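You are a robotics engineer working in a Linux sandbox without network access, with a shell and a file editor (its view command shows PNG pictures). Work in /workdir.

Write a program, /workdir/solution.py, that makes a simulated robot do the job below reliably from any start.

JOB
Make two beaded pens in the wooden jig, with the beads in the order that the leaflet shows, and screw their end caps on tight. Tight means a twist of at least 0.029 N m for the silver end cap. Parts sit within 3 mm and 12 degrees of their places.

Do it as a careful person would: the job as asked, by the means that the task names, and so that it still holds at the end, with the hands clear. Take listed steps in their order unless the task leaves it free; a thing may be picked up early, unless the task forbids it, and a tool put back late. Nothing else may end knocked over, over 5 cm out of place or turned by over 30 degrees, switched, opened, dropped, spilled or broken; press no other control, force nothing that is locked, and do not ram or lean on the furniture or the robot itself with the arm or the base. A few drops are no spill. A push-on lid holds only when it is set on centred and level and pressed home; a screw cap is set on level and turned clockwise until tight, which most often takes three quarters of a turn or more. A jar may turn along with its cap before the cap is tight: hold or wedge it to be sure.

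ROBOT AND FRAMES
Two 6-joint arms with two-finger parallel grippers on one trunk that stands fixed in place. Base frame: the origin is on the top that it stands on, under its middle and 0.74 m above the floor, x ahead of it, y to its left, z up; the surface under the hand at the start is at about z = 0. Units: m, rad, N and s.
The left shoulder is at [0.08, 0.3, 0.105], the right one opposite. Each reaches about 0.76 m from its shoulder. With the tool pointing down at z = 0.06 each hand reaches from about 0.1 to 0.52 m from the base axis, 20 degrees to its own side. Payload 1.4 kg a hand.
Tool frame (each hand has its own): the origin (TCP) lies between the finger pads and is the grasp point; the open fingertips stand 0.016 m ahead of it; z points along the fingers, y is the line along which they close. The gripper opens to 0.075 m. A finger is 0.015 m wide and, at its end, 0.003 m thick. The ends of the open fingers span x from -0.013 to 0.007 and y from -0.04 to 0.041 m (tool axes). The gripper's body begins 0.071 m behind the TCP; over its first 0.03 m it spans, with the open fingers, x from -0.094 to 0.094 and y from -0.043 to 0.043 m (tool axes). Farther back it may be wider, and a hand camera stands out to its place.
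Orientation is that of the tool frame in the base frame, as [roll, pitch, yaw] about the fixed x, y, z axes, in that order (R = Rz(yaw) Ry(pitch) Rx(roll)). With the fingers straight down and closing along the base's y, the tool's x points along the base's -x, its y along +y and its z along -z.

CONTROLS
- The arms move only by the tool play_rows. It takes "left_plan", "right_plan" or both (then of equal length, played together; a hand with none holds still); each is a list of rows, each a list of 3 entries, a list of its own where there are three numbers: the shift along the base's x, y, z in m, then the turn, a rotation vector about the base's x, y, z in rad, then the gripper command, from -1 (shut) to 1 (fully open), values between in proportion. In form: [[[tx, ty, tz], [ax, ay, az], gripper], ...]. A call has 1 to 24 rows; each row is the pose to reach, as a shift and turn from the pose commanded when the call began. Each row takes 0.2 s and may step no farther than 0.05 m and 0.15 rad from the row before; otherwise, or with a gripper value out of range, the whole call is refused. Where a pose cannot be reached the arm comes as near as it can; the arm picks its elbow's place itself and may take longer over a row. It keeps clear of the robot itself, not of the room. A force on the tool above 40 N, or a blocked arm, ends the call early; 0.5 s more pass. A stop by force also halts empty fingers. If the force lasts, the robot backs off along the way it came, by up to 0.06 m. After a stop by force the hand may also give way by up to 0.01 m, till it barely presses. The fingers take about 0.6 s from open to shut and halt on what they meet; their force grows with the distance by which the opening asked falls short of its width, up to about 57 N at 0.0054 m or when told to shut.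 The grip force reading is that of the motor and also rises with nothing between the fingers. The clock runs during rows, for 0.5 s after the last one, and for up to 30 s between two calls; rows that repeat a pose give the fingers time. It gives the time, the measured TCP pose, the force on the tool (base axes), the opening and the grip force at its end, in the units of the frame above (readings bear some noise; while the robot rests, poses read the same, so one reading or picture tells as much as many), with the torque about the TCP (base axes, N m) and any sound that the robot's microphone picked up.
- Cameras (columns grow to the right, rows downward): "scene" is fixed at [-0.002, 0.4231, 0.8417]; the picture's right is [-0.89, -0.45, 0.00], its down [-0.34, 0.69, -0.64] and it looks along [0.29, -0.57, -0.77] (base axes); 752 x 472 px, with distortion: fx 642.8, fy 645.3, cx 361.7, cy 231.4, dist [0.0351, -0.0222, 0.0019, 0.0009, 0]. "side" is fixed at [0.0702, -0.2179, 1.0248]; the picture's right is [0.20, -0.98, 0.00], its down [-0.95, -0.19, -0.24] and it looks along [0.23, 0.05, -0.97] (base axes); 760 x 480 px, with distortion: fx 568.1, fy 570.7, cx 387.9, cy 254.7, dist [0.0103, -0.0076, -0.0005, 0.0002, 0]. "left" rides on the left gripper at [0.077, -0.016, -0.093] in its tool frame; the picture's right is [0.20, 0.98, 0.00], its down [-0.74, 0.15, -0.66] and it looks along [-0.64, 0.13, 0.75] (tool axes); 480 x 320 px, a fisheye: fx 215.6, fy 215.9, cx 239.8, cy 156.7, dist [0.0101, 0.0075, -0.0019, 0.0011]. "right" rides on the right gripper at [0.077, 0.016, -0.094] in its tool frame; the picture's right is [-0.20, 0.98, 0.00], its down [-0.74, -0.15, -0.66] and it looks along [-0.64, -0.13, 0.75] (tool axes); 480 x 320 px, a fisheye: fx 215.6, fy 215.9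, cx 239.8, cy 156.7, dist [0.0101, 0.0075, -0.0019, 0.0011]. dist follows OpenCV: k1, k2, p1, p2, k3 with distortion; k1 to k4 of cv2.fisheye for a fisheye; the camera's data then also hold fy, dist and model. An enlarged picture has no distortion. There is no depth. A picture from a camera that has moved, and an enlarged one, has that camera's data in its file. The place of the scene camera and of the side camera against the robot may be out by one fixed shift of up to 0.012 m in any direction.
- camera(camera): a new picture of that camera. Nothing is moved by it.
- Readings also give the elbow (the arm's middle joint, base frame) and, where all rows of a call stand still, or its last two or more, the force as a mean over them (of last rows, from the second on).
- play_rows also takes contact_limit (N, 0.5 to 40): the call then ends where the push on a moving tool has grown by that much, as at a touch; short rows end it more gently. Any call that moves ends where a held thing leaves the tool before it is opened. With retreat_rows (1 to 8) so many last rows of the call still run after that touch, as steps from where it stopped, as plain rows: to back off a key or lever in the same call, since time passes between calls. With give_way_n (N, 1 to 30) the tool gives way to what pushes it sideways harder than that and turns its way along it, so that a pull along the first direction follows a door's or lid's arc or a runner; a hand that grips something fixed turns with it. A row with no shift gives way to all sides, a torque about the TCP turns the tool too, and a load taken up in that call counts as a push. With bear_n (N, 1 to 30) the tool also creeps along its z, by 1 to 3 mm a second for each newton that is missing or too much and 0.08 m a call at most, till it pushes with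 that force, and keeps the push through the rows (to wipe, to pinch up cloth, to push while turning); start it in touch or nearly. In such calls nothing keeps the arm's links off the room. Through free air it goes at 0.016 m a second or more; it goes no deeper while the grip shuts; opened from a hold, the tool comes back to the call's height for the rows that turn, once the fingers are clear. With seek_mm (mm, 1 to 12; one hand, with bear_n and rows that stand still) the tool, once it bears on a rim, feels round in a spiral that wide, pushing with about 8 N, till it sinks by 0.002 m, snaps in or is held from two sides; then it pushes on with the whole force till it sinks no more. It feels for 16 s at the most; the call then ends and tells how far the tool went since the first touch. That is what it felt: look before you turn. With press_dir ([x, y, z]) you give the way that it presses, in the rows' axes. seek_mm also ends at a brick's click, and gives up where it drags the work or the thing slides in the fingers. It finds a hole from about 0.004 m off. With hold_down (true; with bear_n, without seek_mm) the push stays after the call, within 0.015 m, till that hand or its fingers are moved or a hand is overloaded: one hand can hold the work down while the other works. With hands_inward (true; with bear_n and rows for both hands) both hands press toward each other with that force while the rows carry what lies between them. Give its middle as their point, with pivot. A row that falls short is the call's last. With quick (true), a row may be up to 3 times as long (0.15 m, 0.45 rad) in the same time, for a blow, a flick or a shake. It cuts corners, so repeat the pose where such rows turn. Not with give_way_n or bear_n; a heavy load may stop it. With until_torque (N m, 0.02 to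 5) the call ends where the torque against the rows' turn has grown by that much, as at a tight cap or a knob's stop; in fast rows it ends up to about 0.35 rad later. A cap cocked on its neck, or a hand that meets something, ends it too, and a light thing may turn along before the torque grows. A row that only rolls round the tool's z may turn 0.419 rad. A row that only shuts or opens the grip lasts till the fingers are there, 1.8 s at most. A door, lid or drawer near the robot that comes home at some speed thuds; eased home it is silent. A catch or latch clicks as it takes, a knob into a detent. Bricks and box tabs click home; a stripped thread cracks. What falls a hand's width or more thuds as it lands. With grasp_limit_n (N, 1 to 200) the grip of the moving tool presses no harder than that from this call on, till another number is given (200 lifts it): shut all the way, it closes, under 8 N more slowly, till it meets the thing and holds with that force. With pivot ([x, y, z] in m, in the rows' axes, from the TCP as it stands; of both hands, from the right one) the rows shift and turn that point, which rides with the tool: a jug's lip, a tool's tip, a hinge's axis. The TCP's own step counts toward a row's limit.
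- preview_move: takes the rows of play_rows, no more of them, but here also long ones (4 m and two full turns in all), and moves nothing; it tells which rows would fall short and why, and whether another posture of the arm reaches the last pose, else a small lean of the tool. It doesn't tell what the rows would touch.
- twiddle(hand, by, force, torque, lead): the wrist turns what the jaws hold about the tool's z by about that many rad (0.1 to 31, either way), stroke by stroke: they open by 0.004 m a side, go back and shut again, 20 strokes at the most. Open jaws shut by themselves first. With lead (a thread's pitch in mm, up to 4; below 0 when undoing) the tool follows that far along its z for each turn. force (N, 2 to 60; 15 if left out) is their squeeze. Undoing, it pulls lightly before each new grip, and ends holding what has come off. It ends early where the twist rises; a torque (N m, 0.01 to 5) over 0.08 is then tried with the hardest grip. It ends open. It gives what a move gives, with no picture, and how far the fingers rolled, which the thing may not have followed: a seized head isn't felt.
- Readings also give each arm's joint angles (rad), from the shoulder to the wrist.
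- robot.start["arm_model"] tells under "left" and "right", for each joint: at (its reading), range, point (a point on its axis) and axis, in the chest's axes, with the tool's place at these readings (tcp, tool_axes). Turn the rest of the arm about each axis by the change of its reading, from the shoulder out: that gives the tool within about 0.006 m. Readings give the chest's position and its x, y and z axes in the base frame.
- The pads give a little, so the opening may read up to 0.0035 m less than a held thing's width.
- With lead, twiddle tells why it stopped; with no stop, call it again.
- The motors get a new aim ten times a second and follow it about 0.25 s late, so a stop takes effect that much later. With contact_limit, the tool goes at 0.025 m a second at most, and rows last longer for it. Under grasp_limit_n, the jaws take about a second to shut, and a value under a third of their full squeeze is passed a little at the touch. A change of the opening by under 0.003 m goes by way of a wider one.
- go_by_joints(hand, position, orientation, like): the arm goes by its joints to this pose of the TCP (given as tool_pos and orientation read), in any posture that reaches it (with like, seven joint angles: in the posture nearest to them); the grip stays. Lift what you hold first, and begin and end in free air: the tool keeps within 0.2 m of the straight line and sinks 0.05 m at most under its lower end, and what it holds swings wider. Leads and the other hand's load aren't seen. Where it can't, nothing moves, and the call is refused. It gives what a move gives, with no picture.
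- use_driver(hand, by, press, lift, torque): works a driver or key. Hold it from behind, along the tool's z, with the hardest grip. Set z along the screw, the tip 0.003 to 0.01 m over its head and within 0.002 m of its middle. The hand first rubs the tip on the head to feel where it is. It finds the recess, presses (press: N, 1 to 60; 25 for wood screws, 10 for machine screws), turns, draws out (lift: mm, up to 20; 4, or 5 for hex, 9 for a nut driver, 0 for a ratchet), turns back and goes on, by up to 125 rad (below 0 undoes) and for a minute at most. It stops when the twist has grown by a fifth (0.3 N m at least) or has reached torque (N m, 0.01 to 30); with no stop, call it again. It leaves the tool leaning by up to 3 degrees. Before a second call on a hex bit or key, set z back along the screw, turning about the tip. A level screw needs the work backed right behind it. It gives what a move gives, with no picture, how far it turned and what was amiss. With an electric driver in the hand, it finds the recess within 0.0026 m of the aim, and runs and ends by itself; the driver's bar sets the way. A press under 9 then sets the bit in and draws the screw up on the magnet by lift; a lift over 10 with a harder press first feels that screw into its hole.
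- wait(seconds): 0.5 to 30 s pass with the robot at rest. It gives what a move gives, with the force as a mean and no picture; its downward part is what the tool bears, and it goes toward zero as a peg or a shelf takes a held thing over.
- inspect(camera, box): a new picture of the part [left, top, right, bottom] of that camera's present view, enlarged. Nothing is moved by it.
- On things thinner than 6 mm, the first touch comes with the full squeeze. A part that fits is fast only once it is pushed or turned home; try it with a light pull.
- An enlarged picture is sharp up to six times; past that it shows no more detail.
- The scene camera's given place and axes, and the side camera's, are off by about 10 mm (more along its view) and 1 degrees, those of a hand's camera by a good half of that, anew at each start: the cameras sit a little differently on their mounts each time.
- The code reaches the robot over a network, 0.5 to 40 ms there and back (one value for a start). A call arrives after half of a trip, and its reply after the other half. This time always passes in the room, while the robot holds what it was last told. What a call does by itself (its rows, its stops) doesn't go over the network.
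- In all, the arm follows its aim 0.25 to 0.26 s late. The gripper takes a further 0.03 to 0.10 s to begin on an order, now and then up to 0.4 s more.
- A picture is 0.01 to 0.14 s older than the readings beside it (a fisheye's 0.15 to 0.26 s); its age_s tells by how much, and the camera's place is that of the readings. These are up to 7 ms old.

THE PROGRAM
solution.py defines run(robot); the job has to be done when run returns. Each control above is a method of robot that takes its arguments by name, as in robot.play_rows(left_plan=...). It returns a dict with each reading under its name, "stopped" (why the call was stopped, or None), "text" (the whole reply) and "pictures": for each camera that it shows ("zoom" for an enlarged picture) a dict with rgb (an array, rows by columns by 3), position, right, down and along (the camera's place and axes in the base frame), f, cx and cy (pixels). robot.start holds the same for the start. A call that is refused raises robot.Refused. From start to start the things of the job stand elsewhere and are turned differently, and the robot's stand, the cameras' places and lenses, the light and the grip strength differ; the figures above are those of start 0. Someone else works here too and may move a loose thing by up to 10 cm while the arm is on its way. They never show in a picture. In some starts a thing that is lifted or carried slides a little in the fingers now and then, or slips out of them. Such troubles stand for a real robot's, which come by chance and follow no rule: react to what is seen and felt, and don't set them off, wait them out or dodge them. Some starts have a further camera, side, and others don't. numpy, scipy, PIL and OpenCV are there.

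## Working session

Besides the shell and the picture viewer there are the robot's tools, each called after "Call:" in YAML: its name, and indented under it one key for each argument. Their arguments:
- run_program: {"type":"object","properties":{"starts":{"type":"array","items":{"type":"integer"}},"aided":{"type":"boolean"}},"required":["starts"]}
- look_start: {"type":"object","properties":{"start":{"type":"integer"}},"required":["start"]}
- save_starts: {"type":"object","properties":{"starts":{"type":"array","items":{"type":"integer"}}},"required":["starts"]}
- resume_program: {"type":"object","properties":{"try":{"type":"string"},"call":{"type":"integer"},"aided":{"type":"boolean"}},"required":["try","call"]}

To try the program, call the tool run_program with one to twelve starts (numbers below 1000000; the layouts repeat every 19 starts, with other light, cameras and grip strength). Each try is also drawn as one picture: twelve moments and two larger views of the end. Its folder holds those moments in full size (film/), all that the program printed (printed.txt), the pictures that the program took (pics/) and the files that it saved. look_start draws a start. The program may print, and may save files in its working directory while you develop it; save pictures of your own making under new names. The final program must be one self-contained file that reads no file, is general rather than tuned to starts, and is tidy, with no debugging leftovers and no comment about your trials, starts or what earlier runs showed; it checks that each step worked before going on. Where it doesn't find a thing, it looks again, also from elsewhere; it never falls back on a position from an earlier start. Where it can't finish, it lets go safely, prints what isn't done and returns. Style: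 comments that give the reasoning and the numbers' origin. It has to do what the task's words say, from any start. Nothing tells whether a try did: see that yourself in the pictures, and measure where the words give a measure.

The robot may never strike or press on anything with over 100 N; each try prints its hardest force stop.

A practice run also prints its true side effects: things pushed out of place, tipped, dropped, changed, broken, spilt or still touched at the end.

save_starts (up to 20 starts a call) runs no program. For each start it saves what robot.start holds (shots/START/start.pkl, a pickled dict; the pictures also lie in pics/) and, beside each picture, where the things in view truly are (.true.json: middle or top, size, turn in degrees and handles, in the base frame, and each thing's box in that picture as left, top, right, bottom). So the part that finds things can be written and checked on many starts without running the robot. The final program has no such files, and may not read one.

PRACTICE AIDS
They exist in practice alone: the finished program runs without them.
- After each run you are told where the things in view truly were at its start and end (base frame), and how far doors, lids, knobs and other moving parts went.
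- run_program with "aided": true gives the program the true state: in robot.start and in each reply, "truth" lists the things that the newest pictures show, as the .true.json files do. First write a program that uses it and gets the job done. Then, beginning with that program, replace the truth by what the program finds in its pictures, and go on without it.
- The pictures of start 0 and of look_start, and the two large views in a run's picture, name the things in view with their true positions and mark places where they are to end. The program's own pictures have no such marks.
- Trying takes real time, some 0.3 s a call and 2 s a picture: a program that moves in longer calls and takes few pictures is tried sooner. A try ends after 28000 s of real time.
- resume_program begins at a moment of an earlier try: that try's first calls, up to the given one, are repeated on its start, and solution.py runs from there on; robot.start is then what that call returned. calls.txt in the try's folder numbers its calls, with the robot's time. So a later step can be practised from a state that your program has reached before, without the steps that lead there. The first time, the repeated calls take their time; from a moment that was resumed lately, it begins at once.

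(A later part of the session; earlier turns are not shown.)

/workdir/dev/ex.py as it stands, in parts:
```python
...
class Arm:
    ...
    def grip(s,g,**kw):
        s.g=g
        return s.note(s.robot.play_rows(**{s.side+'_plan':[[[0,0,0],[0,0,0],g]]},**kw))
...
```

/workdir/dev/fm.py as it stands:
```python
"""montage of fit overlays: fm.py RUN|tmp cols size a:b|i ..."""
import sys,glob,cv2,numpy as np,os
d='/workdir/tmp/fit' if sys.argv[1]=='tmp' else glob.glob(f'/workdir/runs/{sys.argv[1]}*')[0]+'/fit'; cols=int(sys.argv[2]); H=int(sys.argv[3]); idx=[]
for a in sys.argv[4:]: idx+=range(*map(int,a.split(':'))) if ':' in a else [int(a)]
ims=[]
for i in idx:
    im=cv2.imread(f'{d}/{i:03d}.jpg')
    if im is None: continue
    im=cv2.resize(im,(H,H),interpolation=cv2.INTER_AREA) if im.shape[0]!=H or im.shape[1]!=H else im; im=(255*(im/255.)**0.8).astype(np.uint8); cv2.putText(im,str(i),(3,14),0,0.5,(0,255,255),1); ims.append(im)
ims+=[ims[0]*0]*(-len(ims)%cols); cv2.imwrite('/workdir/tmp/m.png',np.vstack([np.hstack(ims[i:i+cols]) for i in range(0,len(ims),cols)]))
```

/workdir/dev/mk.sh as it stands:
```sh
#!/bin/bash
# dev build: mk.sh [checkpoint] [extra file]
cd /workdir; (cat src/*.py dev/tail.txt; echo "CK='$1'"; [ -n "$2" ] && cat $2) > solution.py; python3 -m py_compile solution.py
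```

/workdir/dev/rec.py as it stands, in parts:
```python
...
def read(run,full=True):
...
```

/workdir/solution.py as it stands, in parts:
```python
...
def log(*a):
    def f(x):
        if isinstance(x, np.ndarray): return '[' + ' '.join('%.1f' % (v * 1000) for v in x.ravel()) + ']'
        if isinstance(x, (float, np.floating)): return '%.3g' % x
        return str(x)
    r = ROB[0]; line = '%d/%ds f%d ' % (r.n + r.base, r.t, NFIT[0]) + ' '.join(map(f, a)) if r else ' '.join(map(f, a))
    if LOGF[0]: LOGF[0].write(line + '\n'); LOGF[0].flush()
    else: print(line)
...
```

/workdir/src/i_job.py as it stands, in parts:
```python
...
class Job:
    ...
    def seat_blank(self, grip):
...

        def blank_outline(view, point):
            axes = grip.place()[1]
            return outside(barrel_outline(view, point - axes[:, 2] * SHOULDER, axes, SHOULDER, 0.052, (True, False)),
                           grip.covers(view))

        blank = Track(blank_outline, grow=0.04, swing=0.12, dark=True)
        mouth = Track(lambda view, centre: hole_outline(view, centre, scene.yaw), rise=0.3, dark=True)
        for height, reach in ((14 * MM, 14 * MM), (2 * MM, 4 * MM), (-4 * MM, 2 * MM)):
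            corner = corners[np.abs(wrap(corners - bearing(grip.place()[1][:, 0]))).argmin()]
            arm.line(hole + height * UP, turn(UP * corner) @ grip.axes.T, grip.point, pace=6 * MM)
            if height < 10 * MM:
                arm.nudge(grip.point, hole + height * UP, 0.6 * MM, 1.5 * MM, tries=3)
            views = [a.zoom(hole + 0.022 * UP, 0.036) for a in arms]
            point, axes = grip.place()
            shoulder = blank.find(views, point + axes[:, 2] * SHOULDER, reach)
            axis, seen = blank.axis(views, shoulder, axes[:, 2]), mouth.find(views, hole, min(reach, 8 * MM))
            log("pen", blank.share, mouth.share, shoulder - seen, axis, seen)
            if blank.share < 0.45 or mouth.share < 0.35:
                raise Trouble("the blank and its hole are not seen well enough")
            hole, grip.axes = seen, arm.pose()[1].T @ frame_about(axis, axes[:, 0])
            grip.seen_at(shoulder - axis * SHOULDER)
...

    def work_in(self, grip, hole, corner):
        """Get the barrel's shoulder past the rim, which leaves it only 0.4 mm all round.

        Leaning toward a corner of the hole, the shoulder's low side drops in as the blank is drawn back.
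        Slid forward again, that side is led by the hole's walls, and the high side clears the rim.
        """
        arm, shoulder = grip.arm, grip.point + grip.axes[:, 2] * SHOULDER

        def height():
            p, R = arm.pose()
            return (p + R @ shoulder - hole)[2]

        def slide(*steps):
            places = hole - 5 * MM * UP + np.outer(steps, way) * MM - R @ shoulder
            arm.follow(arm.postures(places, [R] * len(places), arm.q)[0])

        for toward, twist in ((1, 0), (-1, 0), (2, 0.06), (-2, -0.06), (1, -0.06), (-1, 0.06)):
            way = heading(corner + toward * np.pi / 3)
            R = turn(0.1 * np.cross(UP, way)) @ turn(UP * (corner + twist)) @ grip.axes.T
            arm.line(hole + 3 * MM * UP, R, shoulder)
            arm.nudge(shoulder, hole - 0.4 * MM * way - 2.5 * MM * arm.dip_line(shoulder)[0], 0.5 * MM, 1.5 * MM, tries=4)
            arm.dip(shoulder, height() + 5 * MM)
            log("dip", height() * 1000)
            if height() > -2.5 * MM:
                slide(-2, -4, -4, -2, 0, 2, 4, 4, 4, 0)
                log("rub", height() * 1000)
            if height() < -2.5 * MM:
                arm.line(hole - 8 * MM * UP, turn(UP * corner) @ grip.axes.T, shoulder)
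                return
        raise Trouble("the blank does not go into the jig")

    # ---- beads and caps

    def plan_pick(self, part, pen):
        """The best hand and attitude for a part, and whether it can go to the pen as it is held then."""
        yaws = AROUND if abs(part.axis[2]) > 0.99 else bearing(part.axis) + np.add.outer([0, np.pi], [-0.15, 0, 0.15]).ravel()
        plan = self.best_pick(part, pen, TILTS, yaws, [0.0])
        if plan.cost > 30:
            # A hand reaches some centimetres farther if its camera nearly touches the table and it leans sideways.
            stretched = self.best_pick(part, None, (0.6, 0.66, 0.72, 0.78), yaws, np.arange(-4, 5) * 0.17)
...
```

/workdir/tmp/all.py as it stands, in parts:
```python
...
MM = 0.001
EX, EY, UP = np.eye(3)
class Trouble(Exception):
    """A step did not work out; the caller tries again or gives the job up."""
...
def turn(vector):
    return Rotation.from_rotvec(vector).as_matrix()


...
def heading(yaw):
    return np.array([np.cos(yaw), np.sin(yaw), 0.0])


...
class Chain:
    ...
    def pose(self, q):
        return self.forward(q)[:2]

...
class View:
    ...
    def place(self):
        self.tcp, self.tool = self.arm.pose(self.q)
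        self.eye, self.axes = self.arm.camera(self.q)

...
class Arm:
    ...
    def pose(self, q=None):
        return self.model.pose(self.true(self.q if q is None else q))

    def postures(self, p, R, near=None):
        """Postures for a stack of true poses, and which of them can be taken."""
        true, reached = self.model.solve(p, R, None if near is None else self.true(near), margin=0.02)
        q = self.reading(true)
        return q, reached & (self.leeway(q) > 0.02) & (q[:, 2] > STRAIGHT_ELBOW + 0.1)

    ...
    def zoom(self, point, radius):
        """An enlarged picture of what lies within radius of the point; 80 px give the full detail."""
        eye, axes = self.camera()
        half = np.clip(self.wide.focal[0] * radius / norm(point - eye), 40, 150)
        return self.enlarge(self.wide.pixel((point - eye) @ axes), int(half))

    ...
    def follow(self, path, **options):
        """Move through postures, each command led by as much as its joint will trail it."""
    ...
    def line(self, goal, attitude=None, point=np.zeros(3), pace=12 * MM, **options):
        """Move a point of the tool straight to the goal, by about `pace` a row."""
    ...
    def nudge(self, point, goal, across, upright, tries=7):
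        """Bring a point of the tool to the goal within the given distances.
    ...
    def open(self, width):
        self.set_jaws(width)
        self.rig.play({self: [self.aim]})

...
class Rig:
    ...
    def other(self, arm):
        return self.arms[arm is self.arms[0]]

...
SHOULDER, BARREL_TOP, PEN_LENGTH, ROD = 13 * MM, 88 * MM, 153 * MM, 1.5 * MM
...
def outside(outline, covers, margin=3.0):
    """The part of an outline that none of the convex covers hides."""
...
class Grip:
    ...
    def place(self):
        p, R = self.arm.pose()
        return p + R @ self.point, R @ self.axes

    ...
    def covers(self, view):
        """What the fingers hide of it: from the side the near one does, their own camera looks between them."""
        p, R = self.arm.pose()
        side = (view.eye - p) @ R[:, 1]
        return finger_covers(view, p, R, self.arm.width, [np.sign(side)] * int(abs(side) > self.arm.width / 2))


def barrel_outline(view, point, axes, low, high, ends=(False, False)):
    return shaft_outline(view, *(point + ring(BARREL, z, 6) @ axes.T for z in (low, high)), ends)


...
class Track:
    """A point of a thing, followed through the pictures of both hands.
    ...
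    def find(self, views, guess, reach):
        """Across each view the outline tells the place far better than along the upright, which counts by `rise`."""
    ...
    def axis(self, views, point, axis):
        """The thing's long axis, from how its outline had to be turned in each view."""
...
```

```bash
cd /workdir; cat > tmp/t3.py <<'E'
def wi(s,grip,hole,corner):
    arm=grip.arm; sh=grip.point+grip.axes[:,2]*SHOULDER; arms=[arm,s.rig.other(arm)]
    def blank_outline(view, point):
        axes = grip.place()[1]
        return outside(barrel_outline(view, point - axes[:, 2] * SHOULDER, axes, SHOULDER, 0.052, (True, False)), grip.covers(view))
    blank = Track(blank_outline, grow=0.04, swing=0.12, dark=True)
    def see(t):
        views = [a.zoom(hole + 0.018 * UP, 0.028) for a in arms]; p,R=arm.pose(); g=p+R@sh
        x=blank.find(views,g,3*MM); ax=blank.axis(views,x,grip.place()[1][:,2])
        pc,Rc=arm.pose(arm.aim)
        log(t,'cmd',pc+Rc@sh-hole,'read',g-hole,'seen',x-hole,'axis',ax[:2],'grip axis',grip.place()[1][:2,2],'F',arm.force/1000)
    for toward,depth,amp in ((1,5,4),(1,1.5,4),(0,1.5,4),(1,3,9)):
        way = heading(corner + toward * np.pi / 3); log('WAY',way,depth,amp)
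        R = turn(0.1 * np.cross(UP, way)) @ turn(UP * corner) @ grip.axes.T
        arm.line(hole + 4 * MM * UP, R, sh)
        arm.nudge(sh, hole + 3*MM*UP+0.9*MM*way, 0.4 * MM, 1 * MM); see('above')
        for st in (0,-1,0,1,0):
            arm.follow(arm.postures([hole-depth*MM*UP+st*amp*MM*way-R@sh]*2,[R]*2,arm.q)[0]); see(st)
    raise SystemExit
Job.work_in=wi
E
dev/mk.sh 036_start102/ck0101.pkl tmp/t3.py
```

```text
(no output)
```

Call:
resume_program:
  try: "036_start102"
  call: 101

```text
start 102: the program ran to its end; ended at 188 s after 131 calls; force stops 0; side effects: pen blank is still touched; picture: runs/038_start102/film.png
truly, at the start (base frame, m): pen blank middle [0.513, 0.19, 0.082], turned -97.0 degrees; purple round bead middle [0.684, 0.076, 0.008], turned 151.0 degrees; black daisy bead middle [0.456, -0.062, 0.009], turned -132.0 degrees; yellow drum bead middle [0.306, 0.272, 0.007], turned -145.0 degrees; pink round bead middle [0.44, 0.173, 0.007], turned -115.0 degrees; pen blank middle [0.501, 0.119, 0.082], turned -97.0 degrees; purple round bead middle [0.264, -0.245, 0.008], turned -8.0 degrees; black daisy bead middle [0.412, -0.245, 0.009], turned 28.0 degrees; yellow drum bead middle [0.277, -0.122, 0.017], turned 33.0 degrees; pink round bead middle [0.227, -0.044, 0.008], turned 93.0 degrees; silver end cap middle [0.197, 0.043, 0.007], turned 153.0 degrees; silver end cap middle [0.419, -0.201, 0.007], turned 141.0 degrees; bearing cover middle [0.415, 0.35, 0.005], turned -87.0 degrees; bearing cover middle [0.415, 0.41, 0.005], turned -93.0 degrees; crank handle middle [0.287, 0.371, 0.009], turned -90.0 degrees; bead board middle [0.355, 0.16, 0.008], turned -90.0 degrees
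truly, at the end (base frame, m): pen blank middle [0.375, -0.08, 0.082], turned -91.0 degrees; purple round bead middle [0.684, 0.076, 0.008], turned 151.0 degrees; black daisy bead middle [0.456, -0.062, 0.009], turned -132.0 degrees; yellow drum bead middle [0.306, 0.272, 0.007], turned -145.0 degrees; pink round bead middle [0.44, 0.173, 0.007], turned -115.0 degrees; pen blank middle [0.381, -0.003, 0.101], turned -150.0 degrees; purple round bead middle [0.264, -0.245, 0.008], turned -8.0 degrees; black daisy bead middle [0.412, -0.245, 0.009], turned 28.0 degrees; yellow drum bead middle [0.277, -0.122, 0.017], turned 33.0 degrees; pink round bead middle [0.227, -0.044, 0.008], turned 93.0 degrees; silver end cap middle [0.197, 0.043, 0.007], turned 153.0 degrees; silver end cap middle [0.419, -0.201, 0.007], turned 141.0 degrees; bead board middle [0.255, -0.129, 0.008], turned -91.0 degrees; bead board middle [0.355, 0.16, 0.008], turned -90.0 degrees; pen blank rack middle [0.505, 0.154, 0.02], turned -98.0 degrees; leaflet middle [0.627, -0.177, 0.133], turned -93.0 degrees
```

```bash
cd /workdir; cat runs/038_start102/log.txt; python3 dev/fm.py 038 6 300 4:16
```

```text
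101/0s f0 STEP seat_blank
107/116s f2 pen 0.868 0.944 [0.2 3.9 28.3] [-11.1 -8.6 999.9] [376.8 1.9 41.4]
113/120s f4 pen 0.945 0.805 [0.1 1.1 14.1] [3.4 -4.9 1000.0] [376.3 1.5 41.7]
120/124s f6 pen 0.954 0.61 [-0.1 0.1 8.3] [6.6 -7.7 999.9] [376.3 1.3 41.9]
120/124s f6 WAY [866.0 -500.0 0.0] 5 4
127/128s f8 above cmd [3.0 -2.1 4.4] read [0.5 -0.3 2.5] seen [0.6 -0.6 2.5] axis [84.7 -53.5] grip axis [84.6 -51.7] F [0.4 -0.3 0.9]
131/130s f10 0 cmd [0.6 -0.7 -3.9] read [-1.3 -1.2 0.1] seen [-1.2 -1.2 0.1] axis [92.3 -44.2] grip axis [93.0 -43.8] F [1.3 0.1 3.1]
135/133s f12 -1 cmd [-2.9 1.3 -3.9] read [-1.3 -0.8 0.3] seen [-1.1 -1.3 0.8] axis [77.6 -39.4] grip axis [78.0 -37.2] F [0.5 -0.5 1.4]
139/135s f14 0 cmd [0.6 -0.7 -3.9] read [-1.2 -0.8 0.3] seen [-1.1 -1.3 0.8] axis [82.4 -42.3] grip axis [83.0 -40.6] F [-1.0 1.2 -0.3]
143/137s f16 1 cmd [4.0 -2.7 -3.9] read [-0.8 -0.8 0.2] seen [-0.6 -1.0 0.8] axis [88.0 -47.6] grip axis [88.1 -44.5] F [-2.7 2.4 0.6]
147/139s f18 0 cmd [0.6 -0.7 -3.9] read [-0.9 -0.8 0.3] seen [-0.7 -1.1 0.8] axis [87.4 -45.7] grip axis [87.6 -43.3] F [0.7 -0.2 2.3]
147/139s f18 WAY [866.0 -500.0 0.0] 1.5 4
156/145s f20 above cmd [1.9 -1.5 5.1] read [1.2 -0.5 3.2] seen [1.2 -0.6 3.4] axis [84.1 -47.2] grip axis [84.0 -44.7] F [2.0 -1.2 0.3]
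160/147s f22 0 cmd [0.8 -0.8 -0.3] read [0.0 0.4 0.8] seen [0.1 0.1 0.8] axis [86.7 -50.5] grip axis [86.7 -47.4] F [-0.9 0.4 -0.4]
164/149s f24 -1 cmd [-2.7 1.2 -0.3] read [-0.0 0.3 0.7] seen [0.0 0.3 0.8] axis [81.5 -45.8] grip axis [81.5 -42.5] F [1.0 -0.9 1.7]
168/152s f26 0 cmd [0.8 -0.8 -0.3] read [0.4 0.4 1.2] seen [0.4 0.4 1.1] axis [79.1 -48.0] grip axis [78.9 -43.7] F [-1.0 0.4 -0.5]
172/154s f28 1 cmd [4.3 -2.8 -0.3] read [0.7 0.1 0.7] seen [0.7 0.4 0.7] axis [92.7 -56.0] grip axis [92.4 -51.8] F [-0.6 0.5 0.0]
176/156s f30 0 cmd [0.8 -0.8 -0.3] read [0.3 0.3 0.3] seen [0.4 0.3 0.4] axis [88.8 -52.3] grip axis [88.8 -49.3] F [1.6 -0.2 2.4]
176/156s f30 WAY [-0.0 -1000.0 0.0] 1.5 4
187/163s f32 above cmd [-1.8 -1.3 3.7] read [0.4 -1.0 3.3] seen [0.4 -0.9 3.3] axis [-2.9 -99.5] grip axis [-3.1 -97.0] F [1.3 0.3 -0.5]
191/165s f34 0 cmd [0.6 -0.9 -0.2] read [-0.1 -0.6 1.6] seen [-0.1 -0.7 1.8] axis [-1.0 -101.7] grip axis [-1.2 -98.2] F [-0.1 0.2 2.0]
195/168s f36 -1 cmd [0.6 3.1 -0.2] read [0.5 0.5 0.3] seen [0.5 0.4 0.5] axis [-7.2 -94.3] grip axis [-7.3 -92.6] F [1.0 -0.3 0.2]
199/170s f38 0 cmd [0.6 -0.9 -0.2] read [0.4 0.4 0.6] seen [0.5 0.4 0.8] axis [-3.7 -96.9] grip axis [-4.1 -93.7] F [-0.9 0.8 0.0]
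203/172s f40 1 cmd [0.6 -4.9 -0.2] read [0.2 -0.4 0.8] seen [0.2 -0.1 0.9] axis [3.0 -104.4] grip axis [2.8 -100.8] F [-0.8 1.2 0.7]
207/174s f42 0 cmd [0.6 -0.9 -0.2] read [0.2 -0.2 0.4] seen [0.2 0.0 -0.0] axis [1.8 -105.2] grip axis [1.6 -101.5] F [-0.3 -0.1 1.1]
207/174s f42 WAY [866.0 -500.0 0.0] 3 9
212/177s f44 above cmd [4.3 -2.3 9.3] read [0.6 -0.3 2.4] seen [0.7 -0.7 2.5] axis [85.7 -57.5] grip axis [85.6 -54.0] F [0.2 0.6 -0.6]
216/179s f46 0 cmd [0.6 -0.8 -1.7] read [-1.0 -0.9 0.4] seen [-1.0 -0.9 0.1] axis [90.2 -52.4] grip axis [90.1 -48.8] F [0.5 -0.1 1.5]
220/181s f48 -1 cmd [-7.2 3.7 -1.8] read [-1.6 0.3 -0.0] seen [-1.5 0.3 0.2] axis [67.2 -40.9] grip axis [67.3 -36.6] F [2.6 -0.4 0.9]
224/183s f50 0 cmd [0.6 -0.8 -1.7] read [-0.7 -0.4 -0.2] seen [-0.6 -0.4 -0.4] axis [81.7 -49.8] grip axis [82.3 -47.0] F [-0.9 1.0 0.2]
228/186s f52 1 cmd [8.4 -5.3 -1.7] read [-0.8 -0.0 -4.4] seen [-0.6 -0.2 -3.0] axis [111.8 -72.9] grip axis [112.1 -67.4] F [-1.5 1.1 0.0]
232/188s f54 0 cmd [0.6 -0.8 -1.7] read [-1.1 0.2 -4.9] seen [-0.9 -0.1 -4.3] axis [93.7 -60.2] grip axis [94.2 -55.0] F [0.9 -0.5 -0.7]
232/188s f54 END
```

View /workdir/tmp/m.png

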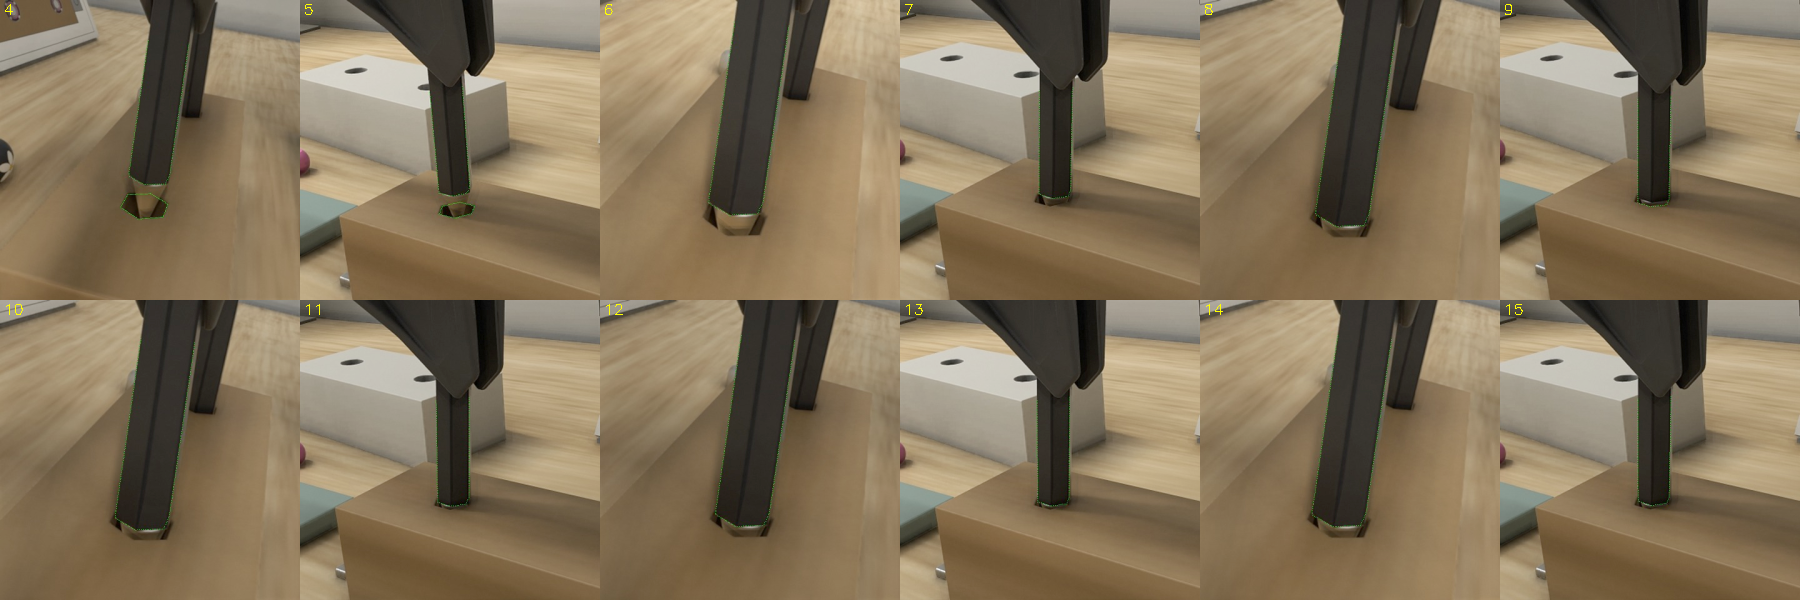

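```bash
cd /workdir; python3 - <<'E'
s=open('src/i_job.py').read()
s=s.replace("places = hole - 5 * MM * UP + np.outer(steps, way) * MM - R @ shoulder","places = hole - 4 * MM * UP + np.outer(steps, way) * MM - R @ shoulder")
s=s.replace("slide(-2, -4, -4, -2, 0, 2, 4, 4, 4, 0)","slide(-5, -9, -9, -4, 1, 5, 8, 10, 10, 10, 4, 0)")
open('src/i_job.py','w').write(s)
E
cat > tmp/t3.py <<'E'
_wi=Job.work_in
def wi(s,grip,hole,corner):
    rng=np.random.default_rng(1); arm=grip.arm; sh=grip.point+grip.axes[:,2]*SHOULDER
    for i in range(14):
        e=heading(rng.uniform(0,6.3))*rng.uniform(0.3,1.3)*MM; y=rng.uniform(-0.06,0.06)
        log('TRY',e,y)
        try: _wi(s,grip,hole+e,corner+y)
        except Trouble: log('FAIL')
        arm.line(hole+5*MM*UP,turn(UP*corner)@grip.axes.T,sh,pace=4*MM)
    raise SystemExit
Job.work_in=wi
E
dev/mk.sh 036_start102/ck0101.pkl tmp/t3.py
```

```text
(no output)
```

Call:
resume_program:
  try: "036_start102"
  call: 101

```text
start 102: the program ran to its end; ended at 314 s after 178 calls; force stops 0; side effects: pen blank is still touched; picture: runs/039_start102/film.png
truly, at the start (base frame, m): pen blank middle [0.513, 0.19, 0.082], turned -97.0 degrees; purple round bead middle [0.684, 0.076, 0.008], turned 151.0 degrees; black daisy bead middle [0.456, -0.062, 0.009], turned -132.0 degrees; yellow drum bead middle [0.306, 0.272, 0.007], turned -145.0 degrees; pink round bead middle [0.44, 0.173, 0.007], turned -115.0 degrees; pen blank middle [0.501, 0.119, 0.082], turned -97.0 degrees; purple round bead middle [0.264, -0.245, 0.008], turned -8.0 degrees; black daisy bead middle [0.412, -0.245, 0.009], turned 28.0 degrees; yellow drum bead middle [0.277, -0.122, 0.017], turned 33.0 degrees; pink round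 bead middle [0.227, -0.044, 0.008], turned 93.0 degrees; silver end cap middle [0.197, 0.043, 0.007], turned 153.0 degrees; silver end cap middle [0.419, -0.201, 0.007], turned 141.0 degrees; bearing cover middle [0.415, 0.35, 0.005], turned -87.0 degrees; bearing cover middle [0.415, 0.41, 0.005], turned -93.0 degrees; crank handle middle [0.287, 0.371, 0.009], turned -90.0 degrees; bead board middle [0.355, 0.16, 0.008], turned -90.0 degrees
truly, at the end (base frame, m): pen blank middle [0.375, -0.08, 0.082], turned -91.0 degrees; purple round bead middle [0.684, 0.076, 0.008], turned 151.0 degrees; black daisy bead middle [0.456, -0.062, 0.009], turned -132.0 degrees; yellow drum bead middle [0.306, 0.272, 0.007], turned -145.0 degrees; pink round bead middle [0.44, 0.173, 0.007], turned -115.0 degrees; pen blank middle [0.375, 0.0, 0.107], turned -150.0 degrees; purple round bead middle [0.264, -0.245, 0.008], turned -8.0 degrees; black daisy bead middle [0.412, -0.245, 0.009], turned 28.0 degrees; yellow drum bead middle [0.277, -0.122, 0.017], turned 33.0 degrees; pink round bead middle [0.227, -0.044, 0.008], turned 93.0 degrees; silver end cap middle [0.197, 0.043, 0.007], turned 153.0 degrees; silver end cap middle [0.419, -0.201, 0.007], turned 141.0 degrees; bead board middle [0.255, -0.129, 0.008], turned -91.0 degrees; bead board middle [0.355, 0.16, 0.008], turned -90.0 degrees; pen blank rack middle [0.505, 0.154, 0.02], turned -98.0 degrees; leaflet middle [0.627, -0.177, 0.133], turned -93.0 degrees
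```

```bash
cd /workdir; cut -d' ' -f3- runs/039_start102/log.txt | tr '\n' ' ' | sed 's/TRY/\nTRY/g'
```

```text
STEP seat_blank pen 0.952 0.942 [1.2 4.7 27.6] [-12.1 -12.0 999.9] [376.6 1.5 41.3] pen 0.947 0.8 [-0.6 1.0 14.3] [2.3 -4.6 1000.0] [376.5 1.4 41.7] pen 0.951 0.69 [1.3 -1.3 10.7] [-4.9 4.9 1000.0] [376.0 1.3 41.6] 
TRY [-1.2 -0.1 0.0] -0.0427 dip 0.251 rub 0.876 dip 0.705 rub -3.02 
TRY [0.6 -0.2 0.0] -0.0092 dip 0.203 rub 0.914 dip 0.162 rub -4.64 
TRY [0.3 -0.6 0.0] 0.00595 dip 0.204 rub 1.23 dip 0.481 rub 0.0699 dip -0.429 rub 0.107 dip 0.506 rub -0.727 dip 0.0926 rub 0.889 dip -2.87 
TRY [1.0 0.2 0.0] 0.00458 dip 0.4 rub -3.5 
TRY [-0.5 1.0 0.0] -0.0236 dip -0.442 rub -2.96 
TRY [-0.4 0.1 0.0] -0.0116 dip 0.579 rub 0.89 dip 0.81 rub -3.93 
TRY [0.2 0.5 0.0] 0.03 dip 0.191 rub -4.04 
TRY [-0.2 0.8 0.0] 0.0577 dip -0.0341 rub -2.69 
TRY [1.0 -0.2 0.0] 0.00495 dip -4.65 
TRY [-0.1 0.5 0.0] 0.0564 dip 0.355 rub -2.91 
TRY [-0.4 -0.0 0.0] 0.0148 dip -0.543 rub -4.84 
TRY [0.2 -0.9 0.0] 0.0501 dip 0.289 rub 0.592 dip 0.5 rub -0.00768 dip 0.263 rub -0.111 dip 0.209 rub -0.112 dip 0.0587 rub 1.13 dip 0.242 rub 0.0593 FAIL 
TRY [0.8 0.2 0.0] -0.00488 dip -4.1 
TRY [0.9 0.4 0.0] 0.0423 dip 0.245 rub -3.35 END 
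```

```bash
cd /workdir; cat > tmp/t3.py <<'E'
def wi(s,grip,hole,corner):
    rng=np.random.default_rng(2); arm=grip.arm; sh=grip.point+grip.axes[:,2]*SHOULDER
    def height():
        p, R = arm.pose(); return (p + R @ sh - hole)[2]
    th=np.radians(np.r_[180:-361:-30]); 
    LINE=np.array([-5, -9, -9, -4, 1, 5, 8, 10, 10, 10, 4, 0])+0j
    ORB=np.r_[-5,9*np.exp(1j*th),4,0]
    ZIG=np.array([-5,-9+4j,-9-4j,-9+4j,-6-4j,4j,5-4j,9+4j,9-4j,9+4j,9-4j,4,0])
    V={'A':(0.17,LINE,4),'B':(0.1,ORB,4),'C':(0.17,ORB,4),'D':(0.17,ZIG,4),'E':(0.14,LINE*1.3,7)}
    for i in range(12):
        e=heading(rng.uniform(0,6.3))*rng.uniform(0.7,1.4)*MM; y=rng.uniform(-0.06,0.06); o=[]
        for k,(lean,path,depth) in V.items():
            way = heading(corner + (-1)**i * np.pi / 3); side=np.cross(UP,way); H=hole+e
            R = turn(lean * side) @ turn(UP * (corner + y)) @ grip.axes.T
            arm.line(H + 3 * MM * UP, R, sh)
            places = H - depth * MM * UP + (np.outer(np.r_[0,0,path.real], way)+np.outer(np.r_[0,0,path.imag], side)) * MM - R @ sh
            arm.follow(arm.postures(places, [R] * len(places), arm.q)[0])
            o.append('%s %5.1f'%(k,height()*1000))
            arm.line(hole+4*MM*UP,turn(UP*corner)@grip.axes.T,sh,pace=4*MM)
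        log(e,y,*o)
    views = [a.zoom(hole + 0.022 * UP, 0.036) for a in s.rig.arms]
    def blank_outline(view, point):
        axes = grip.place()[1]
        return outside(barrel_outline(view, point - axes[:, 2] * SHOULDER, axes, SHOULDER, 0.052, (True, False)), grip.covers(view))
    blank = Track(blank_outline, grow=0.04, swing=0.12, dark=True); p,R=arm.pose(); x=blank.find(views,p+R@sh,6*MM); log('slid',x-p-R@sh,blank.axis(views,x,UP)-grip.place()[1][:,2])
    raise SystemExit
Job.work_in=wi
E
dev/mk.sh 036_start102/ck0101.pkl tmp/t3.py
```

```text
(no output)
```

Call:
resume_program:
  try: "036_start102"
  call: 101

```text
start 102: the program ran to its end; ended at 510 s after 227 calls; force stops 0; side effects: pen blank is still touched; picture: runs/040_start102/film.png
truly, at the start (base frame, m): pen blank middle [0.513, 0.19, 0.082], turned -97.0 degrees; purple round bead middle [0.684, 0.076, 0.008], turned 151.0 degrees; black daisy bead middle [0.456, -0.062, 0.009], turned -132.0 degrees; yellow drum bead middle [0.306, 0.272, 0.007], turned -145.0 degrees; pink round bead middle [0.44, 0.173, 0.007], turned -115.0 degrees; pen blank middle [0.501, 0.119, 0.082], turned -97.0 degrees; purple round bead middle [0.264, -0.245, 0.008], turned -8.0 degrees; black daisy bead middle [0.412, -0.245, 0.009], turned 28.0 degrees; yellow drum bead middle [0.277, -0.122, 0.017], turned 33.0 degrees; pink round bead middle [0.227, -0.044, 0.008], turned 93.0 degrees; silver end cap middle [0.197, 0.043, 0.007], turned 153.0 degrees; silver end cap middle [0.419, -0.201, 0.007], turned 141.0 degrees; bearing cover middle [0.415, 0.35, 0.005], turned -87.0 degrees; bearing cover middle [0.415, 0.41, 0.005], turned -93.0 degrees; crank handle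 middle [0.287, 0.371, 0.009], turned -90.0 degrees; bead board middle [0.355, 0.16, 0.008], turned -90.0 degrees
truly, at the end (base frame, m): pen blank middle [0.375, -0.08, 0.082], turned -91.0 degrees; purple round bead middle [0.684, 0.076, 0.008], turned 151.0 degrees; black daisy bead middle [0.456, -0.062, 0.009], turned -132.0 degrees; yellow drum bead middle [0.306, 0.272, 0.007], turned -145.0 degrees; pink round bead middle [0.44, 0.173, 0.007], turned -115.0 degrees; pen blank middle [0.375, -0.001, 0.11], turned -150.0 degrees; purple round bead middle [0.264, -0.245, 0.008], turned -8.0 degrees; black daisy bead middle [0.412, -0.245, 0.009], turned 28.0 degrees; yellow drum bead middle [0.277, -0.122, 0.017], turned 33.0 degrees; pink round bead middle [0.227, -0.044, 0.008], turned 93.0 degrees; silver end cap middle [0.197, 0.043, 0.007], turned 153.0 degrees; silver end cap middle [0.419, -0.201, 0.007], turned 141.0 degrees; bead board middle [0.255, -0.129, 0.008], turned -91.0 degrees; bead board middle [0.355, 0.16, 0.008], turned -90.0 degrees; pen blank rack middle [0.505, 0.154, 0.02], turned -98.0 degrees; leaflet middle [0.627, -0.177, 0.133], turned -93.0 degrees
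```

```bash
cd /workdir; cat runs/040_start102/log.txt
```

```text
101/0s f0 STEP seat_blank
107/118s f2 pen 0.944 0.918 [1.2 4.8 27.4] [-8.8 -13.6 999.9] [376.8 1.8 41.9]
114/124s f4 pen 0.948 0.866 [0.3 -0.2 14.9] [0.9 0.4 1000.0] [376.7 2.0 41.6]
121/128s f6 pen 0.943 0.624 [-0.4 0.8 7.9] [5.9 -4.7 1000.0] [376.5 1.6 42.0]
138/165s f6 [-0.1 0.9 0.0] 0.0377 A  -2.5 B  -4.0 C  -2.5 D  -2.4 E   0.5
155/197s f6 [0.9 0.6 0.0] 0.0274 A  -3.6 B  -6.9 C  -3.6 D  -0.1 E  -0.4
172/229s f6 [0.3 0.7 0.0] -0.027 A  -2.4 B  -3.9 C  -2.7 D  -2.6 E  -4.0
189/260s f6 [-0.6 -0.9 0.0] -0.042 A  -0.1 B  -4.5 C  -2.9 D  -2.9 E  -0.5
206/291s f6 [-1.1 0.5 0.0] -0.00927 A  -3.3 B  -4.3 C  -3.0 D  -3.1 E   0.1
223/322s f6 [-0.9 -1.0 0.0] 0.022 A   0.5 B  -4.7 C  -3.1 D  -3.1 E  -0.2
240/353s f6 [-0.6 0.5 0.0] -0.0185 A  -2.7 B  -3.9 C  -2.6 D  -2.8 E   1.0
257/384s f6 [-1.3 -0.1 0.0] 0.0331 A  -2.5 B  -3.8 C  -3.1 D  -2.9 E  -0.2
274/415s f6 [-0.6 1.2 0.0] -0.00349 A  -2.5 B  -3.2 C  -3.0 D  -2.1 E  -3.9
291/446s f6 [-0.3 -0.7 0.0] -0.0475 A  -0.2 B  -3.5 C  -2.9 D  -3.2 E  -3.8
308/477s f6 [0.4 1.3 0.0] 0.0216 A  -2.4 B  -2.8 C  -2.6 D  -2.4 E   0.8
325/509s f6 [0.7 -0.9 0.0] -0.0112 A  -3.3 B  -3.5 C  -4.8 D  -3.5 E  -4.9
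328/510s f8 slid [0.1 1.6 0.0] [-3.0 -39.3 -0.9]
328/510s f8 END
```

```bash
cd /workdir; python3 - <<'E'
s=open('src/i_job.py').read()
a=s.index('    def work_in('); b=s.index('    # ---- beads and caps')
s=s[:a]+'''    def work_in(self, grip, hole, corner):
        """Get the barrel's shoulder past the rim, which leaves it only 0.4 mm all round.

        The blank leans and is pressed round the rim in a circle, wide enough to make the soft arm follow.
        On one side the shoulder's low edge drops in; on the other the wall holds that edge, and the rest falls in.
        """
        arm, shoulder = grip.arm, grip.point + grip.axes[:, 2] * SHOULDER
        radii, angles = np.r_[0, 0, 5, [9] * 19, 4, 0] * MM, np.radians(np.r_[[180] * 3, 180:-361:-30, 0, 0])
        for toward, twist in ((1, 0), (-1, 0), (2, 0.06), (-2, -0.06)):
            way = corner + toward * np.pi / 3
            R = turn(0.1 * heading(way + np.pi / 2)) @ turn(UP * (corner + twist)) @ grip.axes.T
            arm.line(hole + 3 * MM * UP, R, shoulder)
            circle = [hole - 4 * MM * UP + radius * heading(way + angle) for radius, angle in zip(radii, angles)]
            arm.follow(arm.postures(circle - R @ shoulder, [R] * len(circle), arm.q)[0])
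            arm.line(hole - 9 * MM * UP, turn(UP * corner) @ grip.axes.T, shoulder, pace=3 * MM)
            p, R = arm.pose()
            log("rub", (p + R @ shoulder - hole))
            if (p + R @ shoulder - hole)[2] < -4 * MM:
                return
        raise Trouble("the blank does not go into the jig")

'''+s[b:]
s=s.replace("((14 * MM, 14 * MM), (2 * MM, 4 * MM), (-4 * MM, 2 * MM))","((14 * MM, 14 * MM), (3 * MM, 4 * MM))")
s=s.replace('''            if height < 10 * MM:
                arm.nudge(grip.point, hole + height * UP, 0.6 * MM, 1.5 * MM, tries=3)
''','''            if height < 10 * MM:
                arm.nudge(grip.point, hole + height * UP, 1.2 * MM, 2 * MM, tries=2)
''')
open('src/i_job.py','w').write(s)
E
dev/mk.sh
```

```text
(no output)
```

Call:
run_program:
  starts: [109,102,97,108]

```text
start 109: the program ran to its end; ended at 309 s after 251 calls; force stops 0; side effects: none; picture: runs/041_start109/film.png
truly, at the start (base frame, m): pen blank middle [0.494, 0.061, 0.082], turned -91.0 degrees; purple round bead middle [0.68, -0.014, 0.008], turned -6.0 degrees; black daisy bead middle [0.203, 0.09, 0.009], turned 160.0 degrees; yellow drum bead middle [0.354, 0.058, 0.017], turned 152.0 degrees; pink round bead middle [0.272, 0.071, 0.007], turned 15.0 degrees; pen blank middle [0.489, -0.01, 0.082], turned -91.0 degrees; purple round bead middle [0.257, -0.397, 0.008], turned 179.0 degrees; black daisy bead middle [0.209, -0.328, 0.009], turned 114.0 degrees; yellow drum bead middle [0.298, -0.135, 0.007], turned 2.0 degrees; pink round bead middle [0.251, -0.073, 0.007], turned -136.0 degrees; silver end cap middle [0.406, 0.149, 0.007], turned 59.0 degrees; silver end cap middle [0.234, -0.243, 0.007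], turned 45.0 degrees; bearing cover middle [0.415, 0.31, 0.005], turned -93.0 degrees; bearing cover middle [0.415, 0.25, 0.005], turned -87.0 degrees; bead board middle [0.355, -0.34, 0.008], turned -90.0 degrees; crank handle middle [0.287, 0.271, 0.009], turned -90.0 degrees
truly, at the end (base frame, m): pen blank middle [0.375, -0.18, 0.082], turned -150.0 degrees; purple round bead middle [0.678, -0.013, 0.008], turned -5.0 degrees; black daisy bead middle [0.203, 0.09, 0.009], turned 160.0 degrees; yellow drum bead middle [0.354, 0.058, 0.017], turned 152.0 degrees; pink round bead middle [0.272, 0.071, 0.007], turned 15.0 degrees; pen blank middle [0.375, -0.1, 0.082], turned -90.0 degrees; purple round bead middle [0.375, -0.18, 0.101], turned -101.0 degrees; black daisy bead middle [0.209, -0.328, 0.009], turned 114.0 degrees; yellow drum bead middle [0.298, -0.135, 0.007], turned 2.0 degrees; pink round bead middle [0.251, -0.073, 0.007], turned -136.0 degrees; silver end cap middle [0.406, 0.149, 0.007], turned 59.0 degrees; silver end cap middle [0.234, -0.243, 0.007], turned 45.0 degrees; crank handle middle [0.287, 0.271, 0.009], turned -90.0 degrees; bead board middle [0.355, -0.34, 0.008], turned -90.0 degrees; bearing cover middle [0.415, 0.25, 0.005], turned -87.0 degrees; bearing cover middle [0.415, 0.31, 0.005], turned -93.0 degrees

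start 102: the program ran to its end; ended at 295 s after 243 calls; force stops 0; side effects: pen bead is still touched; picture: runs/041_start102/film.png
truly, at the start (base frame, m): pen blank middle [0.513, 0.19, 0.082], turned -97.0 degrees; purple round bead middle [0.684, 0.076, 0.008], turned 151.0 degrees; black daisy bead middle [0.456, -0.062, 0.009], turned -132.0 degrees; yellow drum bead middle [0.306, 0.272, 0.007], turned -145.0 degrees; pink round bead middle [0.44, 0.173, 0.007], turned -115.0 degrees; pen blank middle [0.501, 0.119, 0.082], turned -97.0 degrees; purple round bead middle [0.264, -0.245, 0.008], turned -8.0 degrees; black daisy bead middle [0.412, -0.245, 0.009], turned 28.0 degrees; yellow drum bead middle [0.277, -0.122, 0.017], turned 33.0 degrees; pink round bead middle [0.227, -0.044, 0.008], turned 93.0 degrees; silver end cap middle [0.197, 0.043, 0.007], turned 153.0 degrees; silver end cap middle [0.419, -0.201, 0.007], turned 141.0 degrees; bearing cover middle [0.415, 0.35, 0.005], turned -87.0 degrees; bearing cover middle [0.415, 0.41, 0.005], turned -93.0 degrees; crank handle middle [0.287, 0.371, 0.009], turned -90.0 degrees; bead board middle [0.355, 0.16, 0.008], turned -90.0 degrees
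truly, at the end (base frame, m): pen blank middle [0.375, -0.08, 0.082], turned -89.0 degrees; purple round bead middle [0.374, 0.001, 0.101], turned 146.0 degrees; black daisy bead middle [0.297, 0.064, 0.142], turned -150.0 degrees; yellow drum bead middle [0.306, 0.272, 0.007], turned -145.0 degrees; pink round bead middle [0.44, 0.173, 0.007], turned -115.0 degrees; pen blank middle [0.375, 0.0, 0.082], turned -149.0 degrees; purple round bead middle [0.375, -0.081, 0.101], turned 63.0 degrees; black daisy bead middle [0.374, -0.08, 0.117], turned 58.0 degrees; yellow drum bead middle [0.277, -0.122, 0.017], turned 33.0 degrees; pink round bead middle [0.227, -0.044, 0.008], turned 93.0 degrees; silver end cap middle [0.197, 0.043, 0.007], turned 153.0 degrees; silver end cap middle [0.419, -0.201, 0.007], turned 141.0 degrees; bead board middle [0.355, 0.16, 0.008], turned -90.0 degrees; pen blank rack middle [0.505, 0.156, 0.02], turned -98.0 degrees; bead board middle [0.255, -0.129, 0.008], turned -91.0 degrees; bearing cover middle [0.415, 0.35, 0.005], turned -87.0 degrees

start 97: the program ran to its end; ended at 403 s after 371 calls; force stops 0; side effects: none; picture: runs/041_start97/film.png
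truly, at the start (base frame, m): pen blank middle [0.483, 0.256, 0.082], turned -70.0 degrees; purple round bead middle [0.616, 0.264, 0.008], turned -115.0 degrees; black daisy bead middle [0.491, 0.081, 0.009], turned 81.0 degrees; yellow drum bead middle [0.326, 0.191, 0.017], turned -151.0 degrees; pink round bead middle [0.443, 0.109, 0.007], turned -141.0 degrees; pen blank middle [0.506, 0.188, 0.082], turned -70.0 degrees; purple round bead middle [0.183, -0.159, 0.008], turned -56.0 degrees; black daisy bead middle [0.303, 0.084, 0.009], turned 143.0 degrees; yellow drum bead middle [0.386, -0.292, 0.007], turned 84.0 degrees; pink round bead middle [0.211, -0.235, 0.007], turned -69.0 degrees; silver end cap middle [0.479, -0.071, 0.007], turned 84.0 degrees; silver end cap middle [0.448, -0.108, 0.007], turned -5.0 degrees; bearing cover middle [0.415, 0.4, 0.005], turned -87.0 degrees; pen blank rack middle [0.494, 0.222, 0.02], turned -70.0 degrees; bead board middle [0.315, 0.21, 0.008], turned -73.0 degrees; bead board middle [0.412, -0.183, 0.008], turned -96.0 degrees
truly, at the end (base frame, m): pen blank middle [0.375, 0.05, 0.082], turned -149.0 degrees; purple round bead middle [0.375, -0.029, 0.101], turned -136.0 degrees; black daisy bead middle [0.375, 0.05, 0.117], turned 83.0 degrees; yellow drum bead middle [0.374, 0.05, 0.133], turned 169.0 degrees; pink round bead middle [0.375, -0.029, 0.147], turned -129.0 degrees; pen blank middle [0.375, -0.029, 0.082], turned -150.0 degrees; purple round bead middle [0.375, 0.05, 0.101], turned -25.0 degrees; black daisy bead middle [0.375, -0.029, 0.117], turned 134.0 degrees; yellow drum bead middle [0.375, -0.029, 0.133], turned 123.0 degrees; pink round bead middle [0.375, 0.05, 0.147], turned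 10.0 degrees; silver end cap middle [0.375, -0.029, 0.161], turned 95.0 degrees; silver end cap middle [0.448, -0.108, 0.007], turned -5.0 degrees; crank handle middle [0.287, 0.421, 0.009], turned -90.0 degrees; bead board middle [0.315, 0.21, 0.008], turned -73.0 degrees; bead board middle [0.412, -0.183, 0.008], turned -96.0 degrees; leaflet middle [0.624, -0.149, 0.133], turned -89.0 degrees

start 108: the program ran to its end; ended at 183 s after 157 calls; force stops 0; side effects: pen bead is still touched; picture: runs/041_start108/film.png
truly, at the start (base frame, m): pen blank middle [0.471, 0.302, 0.082], turned -113.0 degrees; purple round bead middle [0.167, 0.367, 0.008], turned 45.0 degrees; black daisy bead middle [0.307, 0.326, 0.019], turned -162.0 degrees; yellow drum bead middle [0.235, 0.18, 0.007], turned 14.0 degrees; pink round bead middle [0.289, 0.2, 0.007], turned -110.0 degrees; pen blank middle [0.441, 0.237, 0.082], turned -113.0 degrees; purple round bead middle [0.357, -0.203, 0.008], turned -74.0 degrees; black daisy bead middle [0.398, -0.14, 0.009], turned -13.0 degrees; yellow drum bead middle [0.1, 0.026, 0.007], turned -82.0 degrees; pink round bead middle [0.367, -0.031, 0.007], turned -88.0 degrees; silver end cap middle [0.359, 0.371, 0.006], turned -87.0 degrees; silver end cap middle [0.396, 0.056, 0.007], turned -153.0 degrees; pen blank rack middle [0.456, 0.27, 0.02], turned -113.0 degrees; bead board middle [0.273, 0.306, 0.008], turned -90.0 degrees; bearing cover middle [0.315, 0.45, 0.005], turned -87.0 degrees; catch tray middle [0.43, 0.475, 0.009], turned -90.0 degrees
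truly, at the end (base frame, m): pen blank middle [0.275, 0.1, 0.082], turned -150.0 degrees; purple round bead middle [0.208, 0.29, 0.097], turned 9.0 degrees; black daisy bead middle [0.307, 0.326, 0.019], turned -162.0 degrees; yellow drum bead middle [0.235, 0.18, 0.007], turned 14.0 degrees; pink round bead middle [0.289, 0.2, 0.007], turned -110.0 degrees; pen blank middle [0.275, 0.02, 0.082], turned -150.0 degrees; purple round bead middle [0.274, 0.02, 0.101], turned -56.0 degrees; black daisy bead middle [0.398, -0.14, 0.009], turned -13.0 degrees; yellow drum bead middle [0.1, 0.026, 0.007], turned -82.0 degrees; pink round bead middle [0.367, -0.031, 0.007], turned -88.0 degrees; silver end cap middle [0.359, 0.371, 0.006], turned -87.0 degrees; silver end cap middle [0.396, 0.056, 0.007], turned -153.0 degrees; bead board middle [0.273, 0.306, 0.008], turned -90.0 degrees; crank handle middle [0.187, 0.471, 0.009], turned -90.0 degrees; bearing cover middle [0.315, 0.45, 0.005], turned -87.0 degrees; pen blank rack middle [0.455, 0.27, 0.02], turned -113.0 degrees
```

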